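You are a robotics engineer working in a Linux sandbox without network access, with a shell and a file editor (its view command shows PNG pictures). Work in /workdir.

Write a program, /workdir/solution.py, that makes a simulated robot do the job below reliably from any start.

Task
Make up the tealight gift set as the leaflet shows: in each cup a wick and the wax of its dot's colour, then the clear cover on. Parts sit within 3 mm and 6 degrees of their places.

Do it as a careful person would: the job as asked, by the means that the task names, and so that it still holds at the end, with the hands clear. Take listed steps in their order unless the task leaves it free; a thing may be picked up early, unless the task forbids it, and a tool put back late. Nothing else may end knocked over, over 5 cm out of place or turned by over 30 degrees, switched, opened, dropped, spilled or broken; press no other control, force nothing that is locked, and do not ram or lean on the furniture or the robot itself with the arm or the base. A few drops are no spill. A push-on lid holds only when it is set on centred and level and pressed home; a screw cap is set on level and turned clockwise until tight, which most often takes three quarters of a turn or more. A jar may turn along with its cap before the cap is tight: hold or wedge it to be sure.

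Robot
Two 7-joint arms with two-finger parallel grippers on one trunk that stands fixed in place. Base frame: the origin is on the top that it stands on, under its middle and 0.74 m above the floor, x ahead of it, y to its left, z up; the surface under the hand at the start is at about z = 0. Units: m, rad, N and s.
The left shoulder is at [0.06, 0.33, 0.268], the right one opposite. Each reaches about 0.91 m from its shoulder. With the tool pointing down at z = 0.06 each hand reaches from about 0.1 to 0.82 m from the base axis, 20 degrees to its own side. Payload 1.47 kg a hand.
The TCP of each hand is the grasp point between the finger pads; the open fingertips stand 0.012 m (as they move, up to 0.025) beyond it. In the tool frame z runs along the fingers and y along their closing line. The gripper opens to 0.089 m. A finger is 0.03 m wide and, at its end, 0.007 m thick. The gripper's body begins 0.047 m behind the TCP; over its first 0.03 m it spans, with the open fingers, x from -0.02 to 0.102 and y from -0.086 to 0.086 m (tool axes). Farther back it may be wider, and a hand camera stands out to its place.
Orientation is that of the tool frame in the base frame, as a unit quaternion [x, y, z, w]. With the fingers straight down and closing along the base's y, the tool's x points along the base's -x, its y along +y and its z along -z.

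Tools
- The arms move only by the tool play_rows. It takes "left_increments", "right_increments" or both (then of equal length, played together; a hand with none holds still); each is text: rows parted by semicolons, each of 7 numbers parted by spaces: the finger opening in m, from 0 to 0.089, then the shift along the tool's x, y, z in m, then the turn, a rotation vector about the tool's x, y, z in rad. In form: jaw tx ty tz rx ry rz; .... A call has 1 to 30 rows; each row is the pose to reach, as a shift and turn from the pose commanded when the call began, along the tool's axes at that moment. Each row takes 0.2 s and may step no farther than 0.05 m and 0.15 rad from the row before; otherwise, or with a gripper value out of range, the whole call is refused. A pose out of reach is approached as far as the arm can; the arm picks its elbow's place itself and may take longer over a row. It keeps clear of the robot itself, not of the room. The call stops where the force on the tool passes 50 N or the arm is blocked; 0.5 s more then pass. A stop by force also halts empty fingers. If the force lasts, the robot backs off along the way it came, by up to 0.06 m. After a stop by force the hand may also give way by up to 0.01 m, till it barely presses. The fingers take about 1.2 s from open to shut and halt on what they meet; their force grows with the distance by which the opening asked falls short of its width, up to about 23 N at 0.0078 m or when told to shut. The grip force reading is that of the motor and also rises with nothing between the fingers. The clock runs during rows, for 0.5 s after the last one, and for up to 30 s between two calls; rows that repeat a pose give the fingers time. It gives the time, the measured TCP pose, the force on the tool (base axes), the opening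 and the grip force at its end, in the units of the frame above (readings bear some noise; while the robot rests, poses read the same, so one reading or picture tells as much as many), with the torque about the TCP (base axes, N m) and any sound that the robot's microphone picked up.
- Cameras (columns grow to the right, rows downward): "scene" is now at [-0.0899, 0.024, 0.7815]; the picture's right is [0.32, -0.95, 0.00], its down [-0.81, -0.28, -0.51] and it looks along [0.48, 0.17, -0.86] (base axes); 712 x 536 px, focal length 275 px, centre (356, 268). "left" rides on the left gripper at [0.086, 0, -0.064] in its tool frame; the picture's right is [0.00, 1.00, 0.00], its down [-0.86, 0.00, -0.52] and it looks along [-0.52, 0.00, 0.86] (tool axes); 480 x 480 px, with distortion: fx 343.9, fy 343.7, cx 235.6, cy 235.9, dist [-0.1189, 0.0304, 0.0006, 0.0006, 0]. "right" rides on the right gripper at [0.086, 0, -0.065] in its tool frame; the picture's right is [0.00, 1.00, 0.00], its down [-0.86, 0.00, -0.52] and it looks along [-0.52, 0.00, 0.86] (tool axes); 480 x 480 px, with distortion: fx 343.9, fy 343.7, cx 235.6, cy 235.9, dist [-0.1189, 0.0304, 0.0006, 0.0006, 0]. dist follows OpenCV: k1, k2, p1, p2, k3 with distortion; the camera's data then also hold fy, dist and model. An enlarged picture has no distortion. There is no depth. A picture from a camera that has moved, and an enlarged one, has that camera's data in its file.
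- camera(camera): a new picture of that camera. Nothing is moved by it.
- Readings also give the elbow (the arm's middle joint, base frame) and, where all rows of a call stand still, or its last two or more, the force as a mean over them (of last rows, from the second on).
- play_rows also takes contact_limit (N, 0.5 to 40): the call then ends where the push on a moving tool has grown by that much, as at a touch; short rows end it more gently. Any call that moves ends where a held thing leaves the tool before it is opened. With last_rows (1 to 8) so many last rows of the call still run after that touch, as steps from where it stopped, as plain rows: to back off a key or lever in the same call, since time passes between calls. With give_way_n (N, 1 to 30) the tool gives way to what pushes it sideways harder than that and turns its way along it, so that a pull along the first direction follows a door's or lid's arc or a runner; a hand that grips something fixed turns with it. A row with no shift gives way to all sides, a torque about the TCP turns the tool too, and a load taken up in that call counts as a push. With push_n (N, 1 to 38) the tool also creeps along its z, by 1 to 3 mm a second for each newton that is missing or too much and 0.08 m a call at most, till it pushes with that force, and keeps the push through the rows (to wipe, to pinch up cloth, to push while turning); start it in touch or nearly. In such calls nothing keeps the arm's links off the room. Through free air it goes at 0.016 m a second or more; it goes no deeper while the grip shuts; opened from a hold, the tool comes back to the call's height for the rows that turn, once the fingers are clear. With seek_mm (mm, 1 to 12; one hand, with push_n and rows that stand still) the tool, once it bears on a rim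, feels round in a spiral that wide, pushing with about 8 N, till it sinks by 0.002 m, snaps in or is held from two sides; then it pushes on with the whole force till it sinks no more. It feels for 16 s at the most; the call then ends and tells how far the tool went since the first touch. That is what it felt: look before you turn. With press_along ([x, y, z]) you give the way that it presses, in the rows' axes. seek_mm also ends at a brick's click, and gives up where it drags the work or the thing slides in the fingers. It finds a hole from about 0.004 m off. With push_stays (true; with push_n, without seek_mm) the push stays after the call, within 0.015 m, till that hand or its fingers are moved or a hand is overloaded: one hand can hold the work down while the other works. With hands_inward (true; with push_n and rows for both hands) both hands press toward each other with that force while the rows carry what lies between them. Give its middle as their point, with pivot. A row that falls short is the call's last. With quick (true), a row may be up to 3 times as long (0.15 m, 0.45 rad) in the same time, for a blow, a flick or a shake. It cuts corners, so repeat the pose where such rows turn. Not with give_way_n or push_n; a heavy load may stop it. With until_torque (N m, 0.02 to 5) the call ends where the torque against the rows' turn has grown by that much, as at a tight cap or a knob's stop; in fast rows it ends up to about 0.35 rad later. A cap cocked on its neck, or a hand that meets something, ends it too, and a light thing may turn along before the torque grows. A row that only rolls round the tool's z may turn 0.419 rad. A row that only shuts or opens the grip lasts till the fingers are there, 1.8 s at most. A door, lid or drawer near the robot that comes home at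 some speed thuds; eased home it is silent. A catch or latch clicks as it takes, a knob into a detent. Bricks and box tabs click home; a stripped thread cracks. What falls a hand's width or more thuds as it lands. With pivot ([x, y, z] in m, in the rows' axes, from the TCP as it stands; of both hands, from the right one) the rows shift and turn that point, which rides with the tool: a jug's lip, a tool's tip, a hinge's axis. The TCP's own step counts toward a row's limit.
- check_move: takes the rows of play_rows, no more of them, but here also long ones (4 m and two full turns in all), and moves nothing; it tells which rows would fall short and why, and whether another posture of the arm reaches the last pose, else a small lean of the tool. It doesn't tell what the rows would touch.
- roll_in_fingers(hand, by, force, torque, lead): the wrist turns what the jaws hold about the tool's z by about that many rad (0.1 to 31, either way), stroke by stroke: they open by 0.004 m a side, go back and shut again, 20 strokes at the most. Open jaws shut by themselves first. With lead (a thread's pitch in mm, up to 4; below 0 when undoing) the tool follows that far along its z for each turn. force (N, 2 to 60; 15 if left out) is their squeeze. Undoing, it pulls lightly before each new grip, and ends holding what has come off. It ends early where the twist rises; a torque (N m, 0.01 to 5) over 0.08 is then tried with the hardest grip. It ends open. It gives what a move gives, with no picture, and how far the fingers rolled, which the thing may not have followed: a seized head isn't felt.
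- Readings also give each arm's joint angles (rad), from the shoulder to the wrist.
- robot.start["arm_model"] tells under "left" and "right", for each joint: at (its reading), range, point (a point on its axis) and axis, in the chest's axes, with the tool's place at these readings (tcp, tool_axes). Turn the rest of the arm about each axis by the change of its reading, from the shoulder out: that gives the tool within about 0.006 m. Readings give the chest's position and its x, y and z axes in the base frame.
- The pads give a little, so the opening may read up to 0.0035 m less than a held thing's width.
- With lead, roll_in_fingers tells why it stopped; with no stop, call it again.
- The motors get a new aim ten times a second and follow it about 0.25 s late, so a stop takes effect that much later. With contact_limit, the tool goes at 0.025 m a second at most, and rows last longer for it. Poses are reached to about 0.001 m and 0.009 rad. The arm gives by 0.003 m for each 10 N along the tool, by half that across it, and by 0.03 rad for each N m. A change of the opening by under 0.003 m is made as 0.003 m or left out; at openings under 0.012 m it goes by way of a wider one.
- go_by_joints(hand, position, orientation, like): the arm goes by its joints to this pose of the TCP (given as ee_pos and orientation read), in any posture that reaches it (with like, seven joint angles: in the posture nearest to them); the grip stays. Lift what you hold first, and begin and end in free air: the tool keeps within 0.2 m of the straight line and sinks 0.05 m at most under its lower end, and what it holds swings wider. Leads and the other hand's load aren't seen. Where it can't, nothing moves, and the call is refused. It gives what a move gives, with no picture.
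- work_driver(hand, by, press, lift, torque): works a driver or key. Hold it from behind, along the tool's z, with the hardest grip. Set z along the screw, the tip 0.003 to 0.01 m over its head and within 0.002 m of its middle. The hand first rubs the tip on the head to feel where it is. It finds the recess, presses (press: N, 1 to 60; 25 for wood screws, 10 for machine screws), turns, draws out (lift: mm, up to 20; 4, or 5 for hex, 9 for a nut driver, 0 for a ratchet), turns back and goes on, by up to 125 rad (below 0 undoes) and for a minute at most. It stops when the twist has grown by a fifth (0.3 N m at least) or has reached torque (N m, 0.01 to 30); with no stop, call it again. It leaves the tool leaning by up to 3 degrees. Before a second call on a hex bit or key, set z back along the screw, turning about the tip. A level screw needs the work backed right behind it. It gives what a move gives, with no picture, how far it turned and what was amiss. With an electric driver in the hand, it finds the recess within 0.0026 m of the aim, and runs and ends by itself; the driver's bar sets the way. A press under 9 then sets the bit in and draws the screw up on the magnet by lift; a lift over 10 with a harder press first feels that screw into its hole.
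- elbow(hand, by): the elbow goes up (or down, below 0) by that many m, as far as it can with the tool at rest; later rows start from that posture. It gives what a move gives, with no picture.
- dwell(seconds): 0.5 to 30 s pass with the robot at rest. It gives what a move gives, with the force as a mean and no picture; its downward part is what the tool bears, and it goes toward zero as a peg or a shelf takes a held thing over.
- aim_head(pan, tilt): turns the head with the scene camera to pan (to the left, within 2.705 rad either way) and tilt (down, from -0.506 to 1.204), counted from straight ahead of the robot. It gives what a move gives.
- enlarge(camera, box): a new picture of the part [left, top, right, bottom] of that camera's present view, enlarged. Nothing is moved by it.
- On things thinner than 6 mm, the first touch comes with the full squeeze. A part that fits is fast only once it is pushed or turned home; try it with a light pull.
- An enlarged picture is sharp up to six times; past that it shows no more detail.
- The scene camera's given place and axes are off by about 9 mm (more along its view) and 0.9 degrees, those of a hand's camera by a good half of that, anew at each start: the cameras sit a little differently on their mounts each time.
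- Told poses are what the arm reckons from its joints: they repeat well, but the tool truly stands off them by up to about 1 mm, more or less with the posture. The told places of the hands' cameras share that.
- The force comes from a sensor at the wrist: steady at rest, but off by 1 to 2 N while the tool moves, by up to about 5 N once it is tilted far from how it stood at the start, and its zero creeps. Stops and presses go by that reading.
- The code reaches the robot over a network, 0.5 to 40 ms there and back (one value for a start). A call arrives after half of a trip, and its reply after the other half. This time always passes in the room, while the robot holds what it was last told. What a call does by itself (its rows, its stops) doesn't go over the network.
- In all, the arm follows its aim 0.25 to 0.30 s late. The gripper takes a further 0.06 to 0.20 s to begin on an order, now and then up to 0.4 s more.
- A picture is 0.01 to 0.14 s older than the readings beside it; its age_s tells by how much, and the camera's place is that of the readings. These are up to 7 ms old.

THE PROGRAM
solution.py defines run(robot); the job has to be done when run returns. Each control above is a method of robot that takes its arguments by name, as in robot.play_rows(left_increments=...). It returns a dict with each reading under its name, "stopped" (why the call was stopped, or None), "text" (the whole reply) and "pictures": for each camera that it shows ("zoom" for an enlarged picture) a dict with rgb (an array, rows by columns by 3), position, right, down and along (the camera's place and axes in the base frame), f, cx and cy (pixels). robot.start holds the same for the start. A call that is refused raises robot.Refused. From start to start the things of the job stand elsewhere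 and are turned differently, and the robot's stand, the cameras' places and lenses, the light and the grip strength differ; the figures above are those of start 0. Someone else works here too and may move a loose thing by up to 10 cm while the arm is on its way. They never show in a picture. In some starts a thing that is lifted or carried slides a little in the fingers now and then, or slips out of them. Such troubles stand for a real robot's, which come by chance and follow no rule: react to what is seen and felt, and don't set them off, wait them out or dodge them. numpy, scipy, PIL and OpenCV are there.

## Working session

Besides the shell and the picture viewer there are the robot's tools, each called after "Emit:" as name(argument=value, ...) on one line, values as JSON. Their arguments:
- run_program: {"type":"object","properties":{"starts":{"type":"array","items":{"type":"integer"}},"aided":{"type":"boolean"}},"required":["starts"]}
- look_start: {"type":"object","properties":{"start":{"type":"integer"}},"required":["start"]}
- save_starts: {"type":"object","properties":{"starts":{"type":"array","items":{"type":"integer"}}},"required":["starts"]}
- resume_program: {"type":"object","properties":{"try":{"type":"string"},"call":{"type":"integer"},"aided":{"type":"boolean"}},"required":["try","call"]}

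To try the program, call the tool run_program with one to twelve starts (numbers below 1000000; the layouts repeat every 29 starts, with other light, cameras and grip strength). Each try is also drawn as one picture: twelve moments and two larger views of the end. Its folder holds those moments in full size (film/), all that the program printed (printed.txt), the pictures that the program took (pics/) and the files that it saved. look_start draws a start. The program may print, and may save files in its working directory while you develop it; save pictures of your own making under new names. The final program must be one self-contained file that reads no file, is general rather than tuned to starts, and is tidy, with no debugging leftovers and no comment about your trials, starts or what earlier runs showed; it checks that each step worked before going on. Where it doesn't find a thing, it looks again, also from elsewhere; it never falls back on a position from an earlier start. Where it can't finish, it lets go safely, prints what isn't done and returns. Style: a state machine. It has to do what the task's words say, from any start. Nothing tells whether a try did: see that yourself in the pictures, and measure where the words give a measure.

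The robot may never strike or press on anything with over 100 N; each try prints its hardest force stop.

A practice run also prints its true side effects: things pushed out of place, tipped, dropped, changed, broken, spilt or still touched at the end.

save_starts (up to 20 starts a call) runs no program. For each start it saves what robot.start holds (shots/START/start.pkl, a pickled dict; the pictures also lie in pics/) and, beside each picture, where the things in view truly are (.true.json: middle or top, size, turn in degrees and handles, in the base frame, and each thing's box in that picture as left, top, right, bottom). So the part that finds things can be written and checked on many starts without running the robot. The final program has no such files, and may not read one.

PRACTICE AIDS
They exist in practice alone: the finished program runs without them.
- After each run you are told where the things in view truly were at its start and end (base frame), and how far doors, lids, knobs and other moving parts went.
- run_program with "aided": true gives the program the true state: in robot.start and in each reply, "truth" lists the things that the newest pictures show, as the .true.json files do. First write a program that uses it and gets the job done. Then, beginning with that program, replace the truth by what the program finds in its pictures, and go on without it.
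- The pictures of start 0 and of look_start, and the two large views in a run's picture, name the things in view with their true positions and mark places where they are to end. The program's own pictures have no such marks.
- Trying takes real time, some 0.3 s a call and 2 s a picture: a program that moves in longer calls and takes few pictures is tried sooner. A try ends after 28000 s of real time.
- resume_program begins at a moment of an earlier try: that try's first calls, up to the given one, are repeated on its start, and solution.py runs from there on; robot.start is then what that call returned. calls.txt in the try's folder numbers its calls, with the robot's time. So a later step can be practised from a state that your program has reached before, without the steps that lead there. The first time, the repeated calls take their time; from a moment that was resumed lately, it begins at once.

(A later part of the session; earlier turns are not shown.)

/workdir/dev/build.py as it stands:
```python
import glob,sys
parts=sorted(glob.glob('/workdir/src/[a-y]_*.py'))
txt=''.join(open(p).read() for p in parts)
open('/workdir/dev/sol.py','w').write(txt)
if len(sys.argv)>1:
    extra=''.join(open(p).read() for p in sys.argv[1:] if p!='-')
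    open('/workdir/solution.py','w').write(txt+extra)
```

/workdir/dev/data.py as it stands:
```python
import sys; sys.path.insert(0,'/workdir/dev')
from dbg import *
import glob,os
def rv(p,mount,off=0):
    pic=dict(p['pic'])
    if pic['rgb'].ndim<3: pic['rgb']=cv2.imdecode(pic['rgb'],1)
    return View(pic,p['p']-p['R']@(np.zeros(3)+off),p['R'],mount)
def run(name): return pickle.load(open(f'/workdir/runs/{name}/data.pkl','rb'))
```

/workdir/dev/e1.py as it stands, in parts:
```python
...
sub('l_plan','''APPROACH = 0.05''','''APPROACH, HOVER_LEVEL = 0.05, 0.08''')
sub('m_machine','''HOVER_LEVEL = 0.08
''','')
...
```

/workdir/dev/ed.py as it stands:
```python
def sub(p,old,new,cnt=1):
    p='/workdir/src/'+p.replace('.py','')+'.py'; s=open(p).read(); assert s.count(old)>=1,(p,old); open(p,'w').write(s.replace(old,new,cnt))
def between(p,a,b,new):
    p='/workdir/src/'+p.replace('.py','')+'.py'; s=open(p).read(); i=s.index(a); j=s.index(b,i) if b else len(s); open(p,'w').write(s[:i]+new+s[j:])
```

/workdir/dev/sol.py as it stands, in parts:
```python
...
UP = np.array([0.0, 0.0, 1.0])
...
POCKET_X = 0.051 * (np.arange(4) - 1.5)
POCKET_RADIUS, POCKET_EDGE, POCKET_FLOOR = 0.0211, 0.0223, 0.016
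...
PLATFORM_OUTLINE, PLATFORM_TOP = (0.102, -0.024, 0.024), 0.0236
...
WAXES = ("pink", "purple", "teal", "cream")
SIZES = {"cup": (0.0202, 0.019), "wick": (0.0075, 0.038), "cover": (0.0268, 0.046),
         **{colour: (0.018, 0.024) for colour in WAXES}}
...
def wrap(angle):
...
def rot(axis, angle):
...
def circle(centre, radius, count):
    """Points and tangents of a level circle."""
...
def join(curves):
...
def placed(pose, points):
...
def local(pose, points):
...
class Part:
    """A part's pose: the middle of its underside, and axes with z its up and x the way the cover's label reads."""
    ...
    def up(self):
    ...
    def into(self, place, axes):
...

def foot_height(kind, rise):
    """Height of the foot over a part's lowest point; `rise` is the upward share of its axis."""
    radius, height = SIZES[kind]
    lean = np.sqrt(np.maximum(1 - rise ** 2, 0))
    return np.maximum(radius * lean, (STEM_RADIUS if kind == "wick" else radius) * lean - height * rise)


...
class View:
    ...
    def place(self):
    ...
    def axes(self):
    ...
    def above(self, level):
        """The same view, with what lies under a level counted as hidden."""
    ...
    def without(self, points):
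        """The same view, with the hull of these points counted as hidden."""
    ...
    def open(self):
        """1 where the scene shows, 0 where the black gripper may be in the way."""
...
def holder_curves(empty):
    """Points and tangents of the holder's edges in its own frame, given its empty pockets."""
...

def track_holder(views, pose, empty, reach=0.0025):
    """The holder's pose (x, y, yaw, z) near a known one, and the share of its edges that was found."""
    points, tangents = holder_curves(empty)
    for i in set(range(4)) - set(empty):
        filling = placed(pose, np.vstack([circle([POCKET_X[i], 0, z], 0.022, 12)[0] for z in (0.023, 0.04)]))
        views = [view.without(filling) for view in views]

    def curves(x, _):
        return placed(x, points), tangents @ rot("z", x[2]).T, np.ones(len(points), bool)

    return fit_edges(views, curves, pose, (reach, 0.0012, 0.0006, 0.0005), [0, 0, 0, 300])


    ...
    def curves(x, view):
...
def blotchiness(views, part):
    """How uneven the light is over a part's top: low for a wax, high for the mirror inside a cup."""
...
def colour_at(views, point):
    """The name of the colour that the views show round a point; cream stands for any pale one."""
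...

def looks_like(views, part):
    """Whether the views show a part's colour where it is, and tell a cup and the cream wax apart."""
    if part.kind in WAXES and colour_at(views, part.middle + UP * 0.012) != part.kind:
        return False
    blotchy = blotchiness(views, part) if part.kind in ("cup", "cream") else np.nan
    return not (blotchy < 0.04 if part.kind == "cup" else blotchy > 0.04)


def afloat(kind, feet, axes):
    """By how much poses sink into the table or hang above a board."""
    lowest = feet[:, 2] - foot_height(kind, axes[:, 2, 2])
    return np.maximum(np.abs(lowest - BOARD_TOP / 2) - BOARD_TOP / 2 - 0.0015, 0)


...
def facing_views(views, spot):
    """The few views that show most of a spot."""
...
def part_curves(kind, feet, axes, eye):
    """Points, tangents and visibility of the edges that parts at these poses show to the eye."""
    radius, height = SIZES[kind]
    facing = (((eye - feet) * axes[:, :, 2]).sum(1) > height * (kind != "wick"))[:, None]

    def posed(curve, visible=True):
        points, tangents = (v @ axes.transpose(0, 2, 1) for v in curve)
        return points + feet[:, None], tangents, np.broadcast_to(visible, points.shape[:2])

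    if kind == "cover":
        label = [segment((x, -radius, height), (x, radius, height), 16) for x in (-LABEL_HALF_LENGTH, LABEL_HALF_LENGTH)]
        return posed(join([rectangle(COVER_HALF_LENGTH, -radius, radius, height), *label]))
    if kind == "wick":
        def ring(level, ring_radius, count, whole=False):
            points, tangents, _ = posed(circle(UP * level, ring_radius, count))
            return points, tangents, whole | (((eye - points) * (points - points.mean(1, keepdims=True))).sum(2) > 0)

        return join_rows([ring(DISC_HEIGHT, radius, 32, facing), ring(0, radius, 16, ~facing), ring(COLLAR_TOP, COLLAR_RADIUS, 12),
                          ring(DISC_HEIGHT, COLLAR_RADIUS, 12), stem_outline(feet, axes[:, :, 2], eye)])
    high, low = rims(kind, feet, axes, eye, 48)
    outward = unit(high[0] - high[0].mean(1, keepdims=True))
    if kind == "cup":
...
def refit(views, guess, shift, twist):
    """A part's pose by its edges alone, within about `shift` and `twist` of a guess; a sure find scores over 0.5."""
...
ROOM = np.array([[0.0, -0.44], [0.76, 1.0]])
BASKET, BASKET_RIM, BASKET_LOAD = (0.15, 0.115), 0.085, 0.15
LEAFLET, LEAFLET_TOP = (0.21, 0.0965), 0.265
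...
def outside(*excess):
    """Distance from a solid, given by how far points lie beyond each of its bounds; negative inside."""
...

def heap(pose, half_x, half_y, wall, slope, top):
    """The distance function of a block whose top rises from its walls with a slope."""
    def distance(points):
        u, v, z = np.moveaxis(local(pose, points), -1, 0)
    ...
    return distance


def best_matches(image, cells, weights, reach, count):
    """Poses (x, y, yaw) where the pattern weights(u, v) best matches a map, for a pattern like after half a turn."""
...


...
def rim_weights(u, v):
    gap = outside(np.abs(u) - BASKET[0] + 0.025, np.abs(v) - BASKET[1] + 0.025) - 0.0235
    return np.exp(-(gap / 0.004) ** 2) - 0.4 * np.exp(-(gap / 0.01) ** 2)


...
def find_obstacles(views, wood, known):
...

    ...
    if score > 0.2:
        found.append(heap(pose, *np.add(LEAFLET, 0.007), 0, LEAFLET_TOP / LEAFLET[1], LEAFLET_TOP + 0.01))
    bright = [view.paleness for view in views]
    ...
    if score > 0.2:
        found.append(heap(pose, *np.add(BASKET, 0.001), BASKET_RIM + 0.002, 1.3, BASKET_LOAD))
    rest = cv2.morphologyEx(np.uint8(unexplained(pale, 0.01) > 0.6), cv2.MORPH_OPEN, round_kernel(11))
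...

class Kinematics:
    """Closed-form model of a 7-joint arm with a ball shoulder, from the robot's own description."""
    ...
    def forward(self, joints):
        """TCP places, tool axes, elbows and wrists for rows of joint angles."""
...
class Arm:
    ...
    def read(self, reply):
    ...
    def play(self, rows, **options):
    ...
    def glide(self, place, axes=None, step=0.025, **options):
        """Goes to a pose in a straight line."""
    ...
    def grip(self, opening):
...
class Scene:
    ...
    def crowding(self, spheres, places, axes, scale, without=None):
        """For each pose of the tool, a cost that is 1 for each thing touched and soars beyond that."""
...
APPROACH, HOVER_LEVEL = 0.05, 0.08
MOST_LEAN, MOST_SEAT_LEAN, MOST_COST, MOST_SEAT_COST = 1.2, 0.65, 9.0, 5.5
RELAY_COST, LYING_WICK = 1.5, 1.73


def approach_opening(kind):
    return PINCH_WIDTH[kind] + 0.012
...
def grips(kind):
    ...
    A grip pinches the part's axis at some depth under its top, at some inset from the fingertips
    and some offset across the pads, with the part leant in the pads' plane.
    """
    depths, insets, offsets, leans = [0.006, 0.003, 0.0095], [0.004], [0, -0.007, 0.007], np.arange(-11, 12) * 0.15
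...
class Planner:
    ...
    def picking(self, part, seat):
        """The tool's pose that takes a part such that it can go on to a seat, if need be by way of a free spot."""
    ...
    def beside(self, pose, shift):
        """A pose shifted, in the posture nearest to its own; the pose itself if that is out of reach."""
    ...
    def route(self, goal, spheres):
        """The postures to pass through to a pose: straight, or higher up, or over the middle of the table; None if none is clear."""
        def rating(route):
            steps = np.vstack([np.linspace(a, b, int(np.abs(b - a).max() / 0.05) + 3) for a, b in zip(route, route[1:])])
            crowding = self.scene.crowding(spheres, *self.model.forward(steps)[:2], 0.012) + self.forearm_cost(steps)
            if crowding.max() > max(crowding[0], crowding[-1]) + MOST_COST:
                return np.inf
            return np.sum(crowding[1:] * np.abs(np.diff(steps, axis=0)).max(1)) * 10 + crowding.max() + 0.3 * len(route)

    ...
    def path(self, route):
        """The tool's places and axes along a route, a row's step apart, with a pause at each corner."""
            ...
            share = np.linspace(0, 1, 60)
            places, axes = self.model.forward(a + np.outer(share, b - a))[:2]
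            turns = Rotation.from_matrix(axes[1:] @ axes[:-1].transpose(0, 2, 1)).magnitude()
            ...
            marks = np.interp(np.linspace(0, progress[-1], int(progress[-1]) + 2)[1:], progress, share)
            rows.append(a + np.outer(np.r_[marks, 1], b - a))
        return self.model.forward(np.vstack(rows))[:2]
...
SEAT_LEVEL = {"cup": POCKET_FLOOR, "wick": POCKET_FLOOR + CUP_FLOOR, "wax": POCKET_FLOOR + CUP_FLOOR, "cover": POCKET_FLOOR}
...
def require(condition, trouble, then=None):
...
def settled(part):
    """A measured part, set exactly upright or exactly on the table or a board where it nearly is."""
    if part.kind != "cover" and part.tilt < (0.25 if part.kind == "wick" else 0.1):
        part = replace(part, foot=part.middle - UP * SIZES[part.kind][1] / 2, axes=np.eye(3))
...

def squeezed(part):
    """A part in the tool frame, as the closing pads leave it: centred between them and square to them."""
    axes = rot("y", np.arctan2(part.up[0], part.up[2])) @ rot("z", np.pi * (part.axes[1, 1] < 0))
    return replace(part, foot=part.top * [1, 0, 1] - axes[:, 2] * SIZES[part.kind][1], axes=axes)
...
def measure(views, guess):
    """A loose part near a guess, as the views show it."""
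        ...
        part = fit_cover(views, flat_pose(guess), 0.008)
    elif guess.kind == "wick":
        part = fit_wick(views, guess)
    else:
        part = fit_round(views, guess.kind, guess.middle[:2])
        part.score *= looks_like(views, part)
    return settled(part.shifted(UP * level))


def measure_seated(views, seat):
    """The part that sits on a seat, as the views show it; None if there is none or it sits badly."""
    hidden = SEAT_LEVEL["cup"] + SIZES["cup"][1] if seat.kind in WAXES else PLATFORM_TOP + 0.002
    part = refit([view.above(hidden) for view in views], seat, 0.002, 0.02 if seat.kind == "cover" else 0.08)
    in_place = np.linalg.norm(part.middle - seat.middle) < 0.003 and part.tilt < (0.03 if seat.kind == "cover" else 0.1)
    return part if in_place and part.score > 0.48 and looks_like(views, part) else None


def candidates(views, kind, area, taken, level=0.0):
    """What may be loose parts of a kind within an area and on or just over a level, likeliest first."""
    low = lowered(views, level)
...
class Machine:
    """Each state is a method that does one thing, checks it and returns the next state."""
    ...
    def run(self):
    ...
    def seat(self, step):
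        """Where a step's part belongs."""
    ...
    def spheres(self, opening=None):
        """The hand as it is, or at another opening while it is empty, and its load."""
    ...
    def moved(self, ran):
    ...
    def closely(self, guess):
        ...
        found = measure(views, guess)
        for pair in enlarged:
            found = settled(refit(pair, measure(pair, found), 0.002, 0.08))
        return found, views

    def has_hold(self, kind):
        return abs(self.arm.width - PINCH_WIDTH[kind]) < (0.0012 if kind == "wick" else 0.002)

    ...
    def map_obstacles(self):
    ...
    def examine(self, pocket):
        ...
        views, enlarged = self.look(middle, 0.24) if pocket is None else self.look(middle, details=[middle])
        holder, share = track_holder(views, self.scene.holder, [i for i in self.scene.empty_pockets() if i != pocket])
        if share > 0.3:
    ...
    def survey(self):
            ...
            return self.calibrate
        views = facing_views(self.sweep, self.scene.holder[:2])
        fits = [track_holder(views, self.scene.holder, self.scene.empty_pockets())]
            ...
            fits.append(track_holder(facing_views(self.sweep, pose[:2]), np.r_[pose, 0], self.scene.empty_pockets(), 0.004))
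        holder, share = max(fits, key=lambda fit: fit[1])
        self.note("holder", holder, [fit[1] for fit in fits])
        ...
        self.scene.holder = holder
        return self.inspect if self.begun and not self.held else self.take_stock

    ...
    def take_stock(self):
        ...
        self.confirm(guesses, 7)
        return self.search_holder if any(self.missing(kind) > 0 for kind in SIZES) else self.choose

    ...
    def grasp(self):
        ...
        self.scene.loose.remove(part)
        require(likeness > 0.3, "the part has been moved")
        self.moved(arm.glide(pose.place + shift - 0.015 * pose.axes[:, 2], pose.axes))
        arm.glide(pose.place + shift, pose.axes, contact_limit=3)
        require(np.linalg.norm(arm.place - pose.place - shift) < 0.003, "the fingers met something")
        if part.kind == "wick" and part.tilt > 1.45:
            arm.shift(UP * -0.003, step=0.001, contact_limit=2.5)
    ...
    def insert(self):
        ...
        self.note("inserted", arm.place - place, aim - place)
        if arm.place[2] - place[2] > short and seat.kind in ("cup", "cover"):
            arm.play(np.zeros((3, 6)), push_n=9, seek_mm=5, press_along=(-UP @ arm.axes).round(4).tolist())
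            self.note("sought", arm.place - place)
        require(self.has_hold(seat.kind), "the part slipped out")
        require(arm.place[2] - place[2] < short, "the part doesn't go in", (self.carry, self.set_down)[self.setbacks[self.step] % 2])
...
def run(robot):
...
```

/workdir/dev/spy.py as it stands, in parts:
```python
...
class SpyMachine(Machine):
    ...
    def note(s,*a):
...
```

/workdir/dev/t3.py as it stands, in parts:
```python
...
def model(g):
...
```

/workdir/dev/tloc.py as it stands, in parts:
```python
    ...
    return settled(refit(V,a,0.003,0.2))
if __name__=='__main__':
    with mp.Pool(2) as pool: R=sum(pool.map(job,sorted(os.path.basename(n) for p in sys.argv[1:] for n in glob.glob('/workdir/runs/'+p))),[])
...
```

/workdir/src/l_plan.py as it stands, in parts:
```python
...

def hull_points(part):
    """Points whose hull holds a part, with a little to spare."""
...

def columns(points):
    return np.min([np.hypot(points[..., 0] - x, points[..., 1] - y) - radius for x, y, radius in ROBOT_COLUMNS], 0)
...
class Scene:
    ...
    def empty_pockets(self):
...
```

```bash
cd /workdir/dev && cat > e2.py <<'EOF'
from ed import *
between('g_room','def heap(','def best_matches','''def tent(pose):
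    """The distance function of the leaflet, which stands on the table like a roof."""
    def distance(points):
        u, v, z = np.moveaxis(local(pose, points), -1, 0)
        u, v, slope = np.abs(u) - LEAFLET[0] - 0.007, np.abs(v) - LEAFLET[1] - 0.007, LEAFLET_TOP / LEAFLET[1]
        return np.maximum(outside(u, v, z - LEAFLET_TOP - 0.01), (z + slope * v) / np.hypot(1, slope))
    return distance


def basket_wall(u, v):
    return outside(np.abs(u) - BASKET[0] + BASKET_CORNER, np.abs(v) - BASKET[1] + BASKET_CORNER) - BASKET_CORNER


def tub(pose):
    """The distance function of the basket, with the washing heaped up in it."""
    def distance(points):
        u, v, z = np.moveaxis(local(pose, points), -1, 0)
        side, slope = basket_wall(u, v) - 0.001, 1.3
        return np.maximum(outside(side, z - BASKET_LOAD), (z - BASKET_RIM - 0.002 + slope * side) / np.hypot(1, slope))
    return distance


''')
sub('g_room','BASKET, BASKET_RIM, BASKET_LOAD = (0.15, 0.115), 0.085, 0.15','BASKET, BASKET_CORNER, BASKET_RIM, BASKET_LOAD = (0.15, 0.115), 0.025, 0.085, 0.15')
sub('g_room','gap = outside(np.abs(u) - BASKET[0] + 0.025, np.abs(v) - BASKET[1] + 0.025) - 0.0235','gap = basket_wall(u, v) + 0.0015')
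sub('g_room','heap(pose, *np.add(LEAFLET, 0.007), 0, LEAFLET_TOP / LEAFLET[1], LEAFLET_TOP + 0.01)','tent(pose)')
sub('g_room','heap(pose, *np.add(BASKET, 0.001), BASKET_RIM + 0.002, 1.3, BASKET_LOAD)','tub(pose)')
sub('k_arm','''class Kinematics:''','''def postures_between(a, b, shares):
    """Postures on the way from one to another, with the shoulder's three angles going the shortest way round."""
    ends = np.array([b, b * [1, -1, 1, 1, 1, 1, 1] + np.pi * np.array([1, 0, 1, 0, 0, 0, 0])])
    ways = np.c_[wrap(ends[:, :3] - a[:3]), ends[:, 3:] - a[3:]]
    return a + np.outer(shares, ways[(ways ** 2).sum(1).argmin()])


class Kinematics:''')
sub('l_plan','''            steps = np.vstack([np.linspace(a, b, int(np.abs(b - a).max() / 0.05) + 3) for a, b in zip(route, route[1:])])
''','''            steps, lengths = [], []
            for a, b in zip(route, route[1:]):
                length = np.abs(postures_between(a, b, [1]) - a).max()
                shares = np.linspace(0, 1, int(length / 0.05) + 3)
                steps.extend(postures_between(a, b, shares))
                lengths.extend(np.diff(shares, prepend=0) * length)
''')
sub('l_plan','np.sum(crowding[1:] * np.abs(np.diff(steps, axis=0)).max(1)) * 10','10 * crowding @ lengths')
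sub('l_plan','self.model.forward(a + np.outer(share, b - a))','self.model.forward(postures_between(a, b, share))')
sub('l_plan','rows.append(a + np.outer(np.r_[marks, 1], b - a))','rows.append(postures_between(a, b, np.r_[marks, 1]))')
# seated
between('m_machine','def measure_seated','def candidates','''def measure_seated(views, seat):
    """The part that sits on a seat, as the views show it; None if there is none or it sits badly."""
    hidden = SEAT_LEVEL["cup"] + SIZES["cup"][1] if seat.kind in WAXES else PLATFORM_TOP + 0.002
    twist, most_tilt, least_score = (0.02, 0.05, 0.38) if seat.kind == "cover" else (0.08, 0.1, 0.45)
    part = refit([view.above(hidden) for view in views], seat, 0.002, twist)
    in_place = np.linalg.norm(part.middle - seat.middle) < 0.003 and part.tilt < most_tilt
    return part if in_place and part.score > least_score and has_colour(views, part) else None


''')
between('d_parts','def looks_like','def afloat','''def has_colour(views, part):
    return part.kind not in WAXES or colour_at(views, part.middle + UP * 0.012) == part.kind


def looks_like(views, part):
    """Whether the views show a part's colour where it is, and tell a cup and the cream wax apart."""
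    blotchy = blotchiness(views, part) if part.kind in ("cup", "cream") else np.nan
    return has_colour(views, part) and not (blotchy < 0.04 if part.kind == "cup" else blotchy > 0.04)


''')
sub('m_machine','(0.25 if part.kind == "wick" else 0.1)','(0.25 if part.kind == "wick" else 0.2)')
sub('m_machine','''        for pair in enlarged:
            found = settled(refit(pair, measure(pair, found), 0.002, 0.08))
        return found, views
''','''        if guess.kind == "wick":
            found = refit(enlarged[0], measure(enlarged[0], found), 0.002, 0.08)
        elif guess.kind != "cover":
            found = replace(refit(views, found, 0.003, 0.2), score=found.score)
        return settled(found), views
''')
sub('m_machine','''        require(likeness > 0.3, "the part has been moved")
        self.moved(arm.glide(pose.place + shift - 0.015 * pose.axes[:, 2], pose.axes))
        arm.glide(pose.place + shift, pose.axes, contact_limit=3)
''','''        require(likeness > 0.42, "the part has been moved")
        self.moved(arm.glide(pose.place + shift - 0.035 * pose.axes[:, 2], pose.axes))
        arm.glide(pose.place + shift, pose.axes, contact_limit=3)
''')
sub('m_machine','return self.inspect if self.begun and not self.held else self.take_stock','return self.inspect if self.begun and not (self.held and self.held.kind == "cover") else self.take_stock')
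EOF
python3 e2.py && python3 build.py && cat > toff.py <<'EOF'
from data import *
import sol
def machine(name,call,state=None):
    """offline machine at a recorded state"""
    D=run(name); L=D['data']; i=[k for k,d in enumerate(L) if d['call']==call and (state is None or d['state']==state)][0]; d=L[i]
    m=Machine(type('R',(),dict(start=D['start']))); m.mount[:]=D['mount']
    m.sweep=[rv(p,m.mount) for p in [e for e in L[:i] if e['state']=='survey' and len(e['pics'])>5][-1]['pics']]
    sc=m.scene; sc.holder=d['holder']; m.colours=d['colours']; m.step=d['step']
    st=[e for e in L[:i+1] if e['state']=='choose'][-1]
    sc.loose=[Part(*p) for p in [e for e in L[:i+1] if e['state']=='choose' and L[L.index(e)-1]['state'] in('take_stock','search_holder')][-1]['loose']] if 0 else [Part(*p) for p in d['loose']]
    sc.seated={k:Part(*p) for k,p in d['seated'].items()}
    j=max(k for k in range(i+1) if L[k]['state']=='choose' and L[k-1]['state'] in('take_stock','search_holder'))
    keep=sc.loose; sc.loose=[Part(*p) for p in L[j]['loose']]; m.map_obstacles(); sc.loose=keep
    if d['part']: m.part=min(sc.loose,key=lambda p:np.linalg.norm(p.foot-d['part'][1])) if sc.loose else None
    m.held=d['held'] and Part(*d['held'])
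    q=[mv for e in L[:i] for mv in e.get('moves',[])][-1][2]; m.arm.joints=q; m.arm.place,m.arm.axes=(v[0] for v in m.arm.model.forward(q)[:2])
    return m,d
if __name__=='__main__':
    for a in sys.argv[1:]:
        name,call=a.split(':'); m,d=machine(name,int(call),'grasp'); t=time.time()
        pose=m.planner.picking(m.part,m.seat(m.step)); print(a,m.part.middle,pose.place,pose.cost,None if pose.joints is None else (pose.axes[:,2],pose.joints),round(time.time()-t))
        if pose.joints is not None:
            m.arm.width=approach_opening(m.part.kind)
            r=m.planner.route(m.planner.beside(pose,-APPROACH*pose.axes[:,2]),m.spheres()); print('route',r and len(r), r and m.planner.path(r)[0][::6].round(2).tolist())
EOF
grep -h '^\[grasp\]' ../runs/016_start194/log.txt | tail -9 | head -1;  python3 toff.py 016_start194:375 016_start192:602 016_start192:1246
```

```text
[grasp] ('wick', 0) call 375 clock 559 real 837 cpu 123
016_start194:375 [0.4405 0.5919 0.0053] [0.4488 0.5827 0.0274] 7.241742545701884 (array([-0.2121,  0.4525, -0.8662]), array([-0.3174,  0.3872, -0.083 ,  2.2167, -0.7861,  0.73  ,  0.91  ])) 6
route 4 [[0.43, 0.52, 0.14], [0.39, 0.55, 0.18], [0.35, 0.55, 0.22], [0.32, 0.54, 0.25], [0.43, 0.57, 0.16]]
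016_start192:602 [0.1845 0.5508 0.0053] [0.1702 0.5512 0.0252] 2.4998598766826268 (array([ 0.8625, -0.0247, -0.5055]), array([ 2.8193,  0.9451,  1.1157,  2.9318, -0.1471,  0.5147, -2.08  ])) 8
route 3 [[0.14, 0.55, 0.15], [0.12, 0.57, 0.17], [0.11, 0.57, 0.18], [0.1, 0.57, 0.18], [0.11, 0.57, 0.16], [0.12, 0.56, 0.14], [0.13, 0.55, 0.05]]
016_start192:1246 [0.1848 0.5563 0.0043] [0.1758 0.5544 0.0257] 2.5249634395803167 (array([ 0.8145,  0.1713, -0.5543]), array([ 2.2838,  1.5359,  0.8188,  2.9723, -1.408 ,  0.8358, -1.2025])) 9
route 2 [[0.13, 0.56, 0.15], [0.07, 0.58, 0.16], [0.03, 0.57, 0.14], [0.04, 0.56, 0.1], [0.09, 0.55, 0.07]]
```

```bash
cd /workdir/dev && cat > e3.py <<'EOF'
from ed import *
sub('l_plan','''    if kind == "cover":
        found += [replace(grip, axes=grip.axes @ rot("z", np.pi)) for grip in found]
''','''    if kind == "cover":
        found += [replace(grip, axes=grip.axes @ rot("z", np.pi)) for grip in found]
    elif kind == "wick":
        found += [Part(kind, np.array([offset, 0, tip + 0.0028]), rot("z", side) @ ACROSS, 1.5 + 30 * abs(offset))
                  for offset in offsets for side in (0, np.pi)]
''')
sub('l_plan','''    and some offset across the pads, with the part leant in the pads' plane.
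''','''    and some offset across the pads, with the part leant in the pads' plane. A wick that lies
    along a wall can instead be pinched by the faces of its disc.
''')
sub('l_plan','''RELAY_COST, LYING_WICK = 1.5, 1.73
''','''RELAY_COST, LYING_WICK = 1.5, 1.73
# Axes, in the tool frame, of a wick that is held by its disc.
ACROSS = np.array([[0.0, 1, 0], [0, 0, 1], [1, 0, 0]])
''')
sub('m_machine','''    axes = rot("y", np.arctan2(part.up[0], part.up[2])) @''','''    if by_disc(part):
        return replace(part, foot=part.foot * [1, 0, 1], axes=rot("z", np.pi * (part.up[1] < 0)) @ ACROSS)
    axes = rot("y", np.arctan2(part.up[0], part.up[2])) @''')
sub('m_machine','''def squeezed(part):''','''def by_disc(grip):
    return abs(grip.up[1]) > 0.7


def squeezed(part):''')
sub('m_machine','''        if part.kind == "wick" and part.tilt > 1.45:''','''        if part.kind == "wick" and part.tilt > 1.45 and not by_disc(part.into(arm.place, arm.axes)):''')
sub('m_machine','''(0.0012 if kind == "wick" else 0.002)''','''(0.0017 if kind == "wick" else 0.002)''')
EOF
python3 e3.py && python3 build.py && python3 toff.py 016_start194:375 016_start198:466 016_start192:602 | cut -c1-250; sed -n '174,179p' ../runs/016_start192/calls.txt | cut -c1-200
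cat > ../solution.py <<'EOF'
def run(robot):
    import numpy as np
    def show(t,o): print(t,o['left_ee_pos'],o['left_orientation'],o['left_wrist_force'],o.get('stopped'),o['clock'],[l for l in o['text'].split('\n') if 'went' in l or 'gave' in l])
    show('start',robot.start)
    rows=';'.join(['0.0353 0 0 0 0 0 0']*6)
    try: show('give',robot.play_rows(left_increments=rows,push_n=8,give_way_n=2))
    except robot.Refused as e: print(e)
    show('dwell',robot.dwell(seconds=0.5))
    show('push',robot.play_rows(left_increments=rows,push_n=8))
    show('dwell',robot.dwell(seconds=0.5))
EOF
```

```text
016_start194:375 [0.4405 0.5919 0.0053] [0.4408 0.5736 0.0335] 0.8197887727113782 (array([-0.334 ,  0.0227, -0.9423]), array([-0.4663,  0.451 , -0.0274,  2.0177, -0.2023,  0.9746, -1.1375])) 6
route 4 [[0.43, 0.53, 0.15], [0.35, 0.55, 0.22], [0.4, 0.57, 0.21], [0.46, 0.57, 0.08]]
016_start198:466 [0.3753 0.6202 0.0044] [0.375  0.6186 0.0296] 5.054952634983724 (array([ 0.0413,  0.2055, -0.9778]), array([-0.9857,  0.203 ,  0.2228,  2.5204, -0.5925,  0.2956, -1.9825])) 6
route 4 [[0.41, 0.64, 0.17], [0.33, 0.61, 0.24], [0.36, 0.61, 0.16], [0.37, 0.61, 0.08]]
016_start192:602 [0.1845 0.5508 0.0053] [0.1702 0.5512 0.0252] 2.4998598766826268 (array([ 0.8625, -0.0247, -0.5055]), array([ 2.8193,  0.9451,  1.1157,  2.9318, -0.1471,  0.5147, -2.08  ])) 8
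route 3 [[0.14, 0.55, 0.15], [0.12, 0.57, 0.17], [0.11, 0.57, 0.18], [0.1, 0.57, 0.18], [0.11, 0.57, 0.16], [0.12, 0.56, 0.14], [0.13, 0.55, 0.05]]
174 289.6 s play_rows
175 290.5 s play_rows
176 292.0 s play_rows
177 306.2 s play_rows
178 308.1 s play_rows
179 309.1 s play_rows
```

Emit:
resume_program(try="016_start192", call=176)

```text
start 192: the program ran to its end; ended at 298 s after 4 calls; force stops 0; side effects: set cup1 is still touched; picture: runs/017_start192/film.png
truly, at the start (base frame, m): tealight holder middle [0.31, 0.187, 0.012], turned -44.0 degrees; deep metal cup middle [0.221, 0.385, 0.019], turned 157.0 degrees; pressed wax blank middle [0.311, -0.009, 0.021], turned -78.0 degrees; deep metal cup middle [0.265, 0.467, 0.019], turned -150.0 degrees; waxed wick middle [0.465, 0.5, 0.004], turned 64.0 degrees; pressed wax blank middle [0.231, 0.023, 0.021], turned -24.0 degrees; deep metal cup middle [0.348, 0.378, 0.019], turned -136.0 degrees; pressed wax blank middle [0.32, -0.097, 0.021], turned 157.0 degrees; deep metal cup middle [0.345, 0.464, 0.019], turned -102.0 degrees; waxed wick middle [0.423, 0.563, 0.019], turned -43.0 degrees; pressed wax blank middle [0.246, -0.036, 0.021], turned 94.0 degrees; clear cover middle [0.399, -0.066, 0.032], turned -86.0 degrees; wax board middle [0.324, -0.071, 0.005], turned -86.0 degrees; gift set leaflet middle [0.571, 0.21, 0.133], turned -94.0 degrees; cup board middle [0.325, 0.445, 0.005], turned -90.0 degrees; folded teal t-shirt middle [0.379, -0.379, 0.029], turned -89.0 degrees
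truly, at the end (base frame, m): tealight holder middle [0.31, 0.187, 0.012], turned -44.0 degrees; deep metal cup middle [0.221, 0.385, 0.019], turned 157.0 degrees; pressed wax blank middle [0.311, -0.009, 0.021], turned -78.0 degrees; deep metal cup middle [0.332, 0.174, 0.025], turned -180.0 degrees; waxed wick middle [0.465, 0.5, 0.004], turned 64.0 degrees; pressed wax blank middle [0.231, 0.023, 0.021], turned -24.0 degrees; deep metal cup middle [0.259, 0.245, 0.026], turned -165.0 degrees; pressed wax blank middle [0.32, -0.097, 0.021], turned 157.0 degrees; deep metal cup middle [0.296, 0.209, 0.026], turned -178.0 degrees; waxed wick middle [0.423, 0.563, 0.019], turned -43.0 degrees; pressed wax blank middle [0.246, -0.036, 0.021], turned 94.0 degrees; clear cover middle [0.399, -0.066, 0.032], turned -86.0 degrees; gift set leaflet middle [0.571, 0.21, 0.133], turned -94.0 degrees; wax board middle [0.324, -0.071, 0.005], turned -86.0 degrees; cup board middle [0.325, 0.445, 0.005], turned -90.0 degrees
start [0.3341, 0.1723, 0.0561] [0.922, -0.38, -0.067, -0.022] [-0.7, -0.2, -0.2] stopped in row 5 (left hand): the force on the tool changed by as much as was asked; the commanded pose now lies on the row's line, as far along as the tool got 292.0 []
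give [0.3341, 0.1725, 0.051] [0.922, -0.38, -0.066, -0.021] [-0.8, -1.2, 7.2] None 293.8 []
dwell [0.3341, 0.1725, 0.051] [0.922, -0.38, -0.066, -0.021] [-0.7, -1.1, 7.1] None 294.8 []
push [0.3341, 0.1724, 0.0509] [0.922, -0.38, -0.066, -0.021] [-1.6, -0.6, 9.6] None 296.6 []
dwell [0.3341, 0.1724, 0.0509] [0.923, -0.38, -0.065, -0.021] [-1.4, -0.5, 9.6] None 297.6 []
```

```bash
cd /workdir/dev && cat > e4.py <<'EOF'
from ed import *
sub('m_machine','''        if arm.place[2] - place[2] > short and seat.kind in ("cup", "cover"):
            arm.play(np.zeros((3, 6)), push_n=9, seek_mm=5, press_along=(-UP @ arm.axes).round(4).tolist())
            self.note("sought", arm.place - place)
''','''        for easing in ({"give_way_n": 2}, {"seek_mm": 4}) if seat.kind in ("cup", "cover") else ():
            if arm.place[2] - place[2] > short:
                arm.play(np.zeros((6, 6)), push_n=8, press_along=(-UP @ arm.axes).round(4).tolist(), **easing)
                self.note("sought", easing, arm.place - place)
''')
between('c_holder','def track_holder','    def curves(x, _)','''def track_holder(views, pose, empty, covered=False, reach=0.0025):
    """The holder's pose (x, y, yaw, z) near a known one, and the share of its edges that was found."""
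    points, tangents = holder_curves(empty)
    fillings = [np.vstack([circle([POCKET_X[i], 0, z], 0.022, 12)[0] for z in (0.023, 0.04)]) for i in range(4) if i not in empty]
    for filling in [hull_points(Part("cover", UP * POCKET_FLOOR))] if covered else fillings:
        views = [view.without(placed(pose, filling)) for view in views]

''')
sub('m_machine','''[i for i in self.scene.empty_pockets() if i != pocket])''','''[i for i in self.scene.empty_pockets() if i != pocket], pocket is None)''')
between('m_machine','''        views = facing_views(self.sweep, self.scene.holder[:2])''','''        holder, share = max(fits''','''        fits = [track_holder(facing_views(self.sweep, guess[:2]), guess, self.scene.empty_pockets(), "cover" in self.begun, 0.004)
                for guess in [self.scene.holder] + ([] if pose is None else [np.r_[pose, 0]])]
''')
# move hull_points next to Part
s=open('/workdir/src/l_plan.py').read(); i=s.index('def hull_points'); j=s.index('def columns'); body=s[i:j]
sub('l_plan',body,'')
sub('a_head','def foot_height(',body+'def foot_height(')
EOF
python3 e4.py && python3 build.py && python3 - <<'EOF'
from data import *
for name in ('016_start195','016_start179'):
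    D=run(name)
    for d in D['data']:
        if d['state'] in('survey','verify') and d['step'] and d['step'][0]=='cover' and d['pics']:
            V=[rv(p,D['mount']) for p in d['pics']]
            V=facing_views(V,d['holder'][:2])
            print(d['state'],[(round(f[1],2),((f[0]-d['holder'])*1000).round(1).tolist()) for f in (track_holder(V,d['holder'],[],c,0.004) for c in (False,True))])
EOF
cd .. && python3 dev/build.py dev/spy.py
```

```text
verify [(np.float64(0.49), [0.2, 0.1, -3.6, -0.4]), (np.float64(0.66), [0.2, 0.0, -2.6, -0.5])]
survey [(np.float64(0.44), [0.3, -0.4, 1.1, 0.3]), (np.float64(0.59), [0.3, -0.6, 5.1, 0.3])]
verify [(np.float64(0.48), [0.6, -0.1, -1.7, 0.5]), (np.float64(0.62), [0.5, -0.1, -0.2, 0.5])]
survey [(np.float64(0.37), [-0.4, -0.3, 2.6, -0.3]), (np.float64(0.54), [-0.3, -0.3, 2.7, -0.0])]
survey [(np.float64(0.39), [-0.3, -0.1, -0.8, -0.5]), (np.float64(0.49), [-0.2, -0.1, 1.1, -0.9])]
survey [(np.float64(0.38), [0.1, -0.0, -1.8, -0.6]), (np.float64(0.5), [-0.0, -0.2, -0.2, -0.4])]
survey [(np.float64(0.41), [0.2, 0.1, -0.4, -0.5]), (np.float64(0.51), [0.3, 0.0, 1.1, -0.3])]
survey [(np.float64(0.46), [0.0, -0.3, 2.5, -0.2]), (np.float64(0.59), [-0.1, -0.3, 2.8, -0.4])]
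survey [(np.float64(0.41), [-0.2, 0.1, 0.9, 0.5]), (np.float64(0.56), [-0.1, -0.0, 1.7, 1.0])]
survey [(np.float64(0.43), [0.8, -0.1, 1.3, -0.3]), (np.float64(0.57), [0.8, -0.3, 2.2, 0.1])]
verify [(np.float64(0.68), [0.2, 0.0, 0.9, 0.2]), (np.float64(0.78), [0.2, 0.1, 1.3, 0.4])]
survey [(np.float64(0.5), [0.0, 0.1, 0.0, -0.3]), (np.float64(0.61), [0.0, 0.1, 1.6, -0.7])]
```

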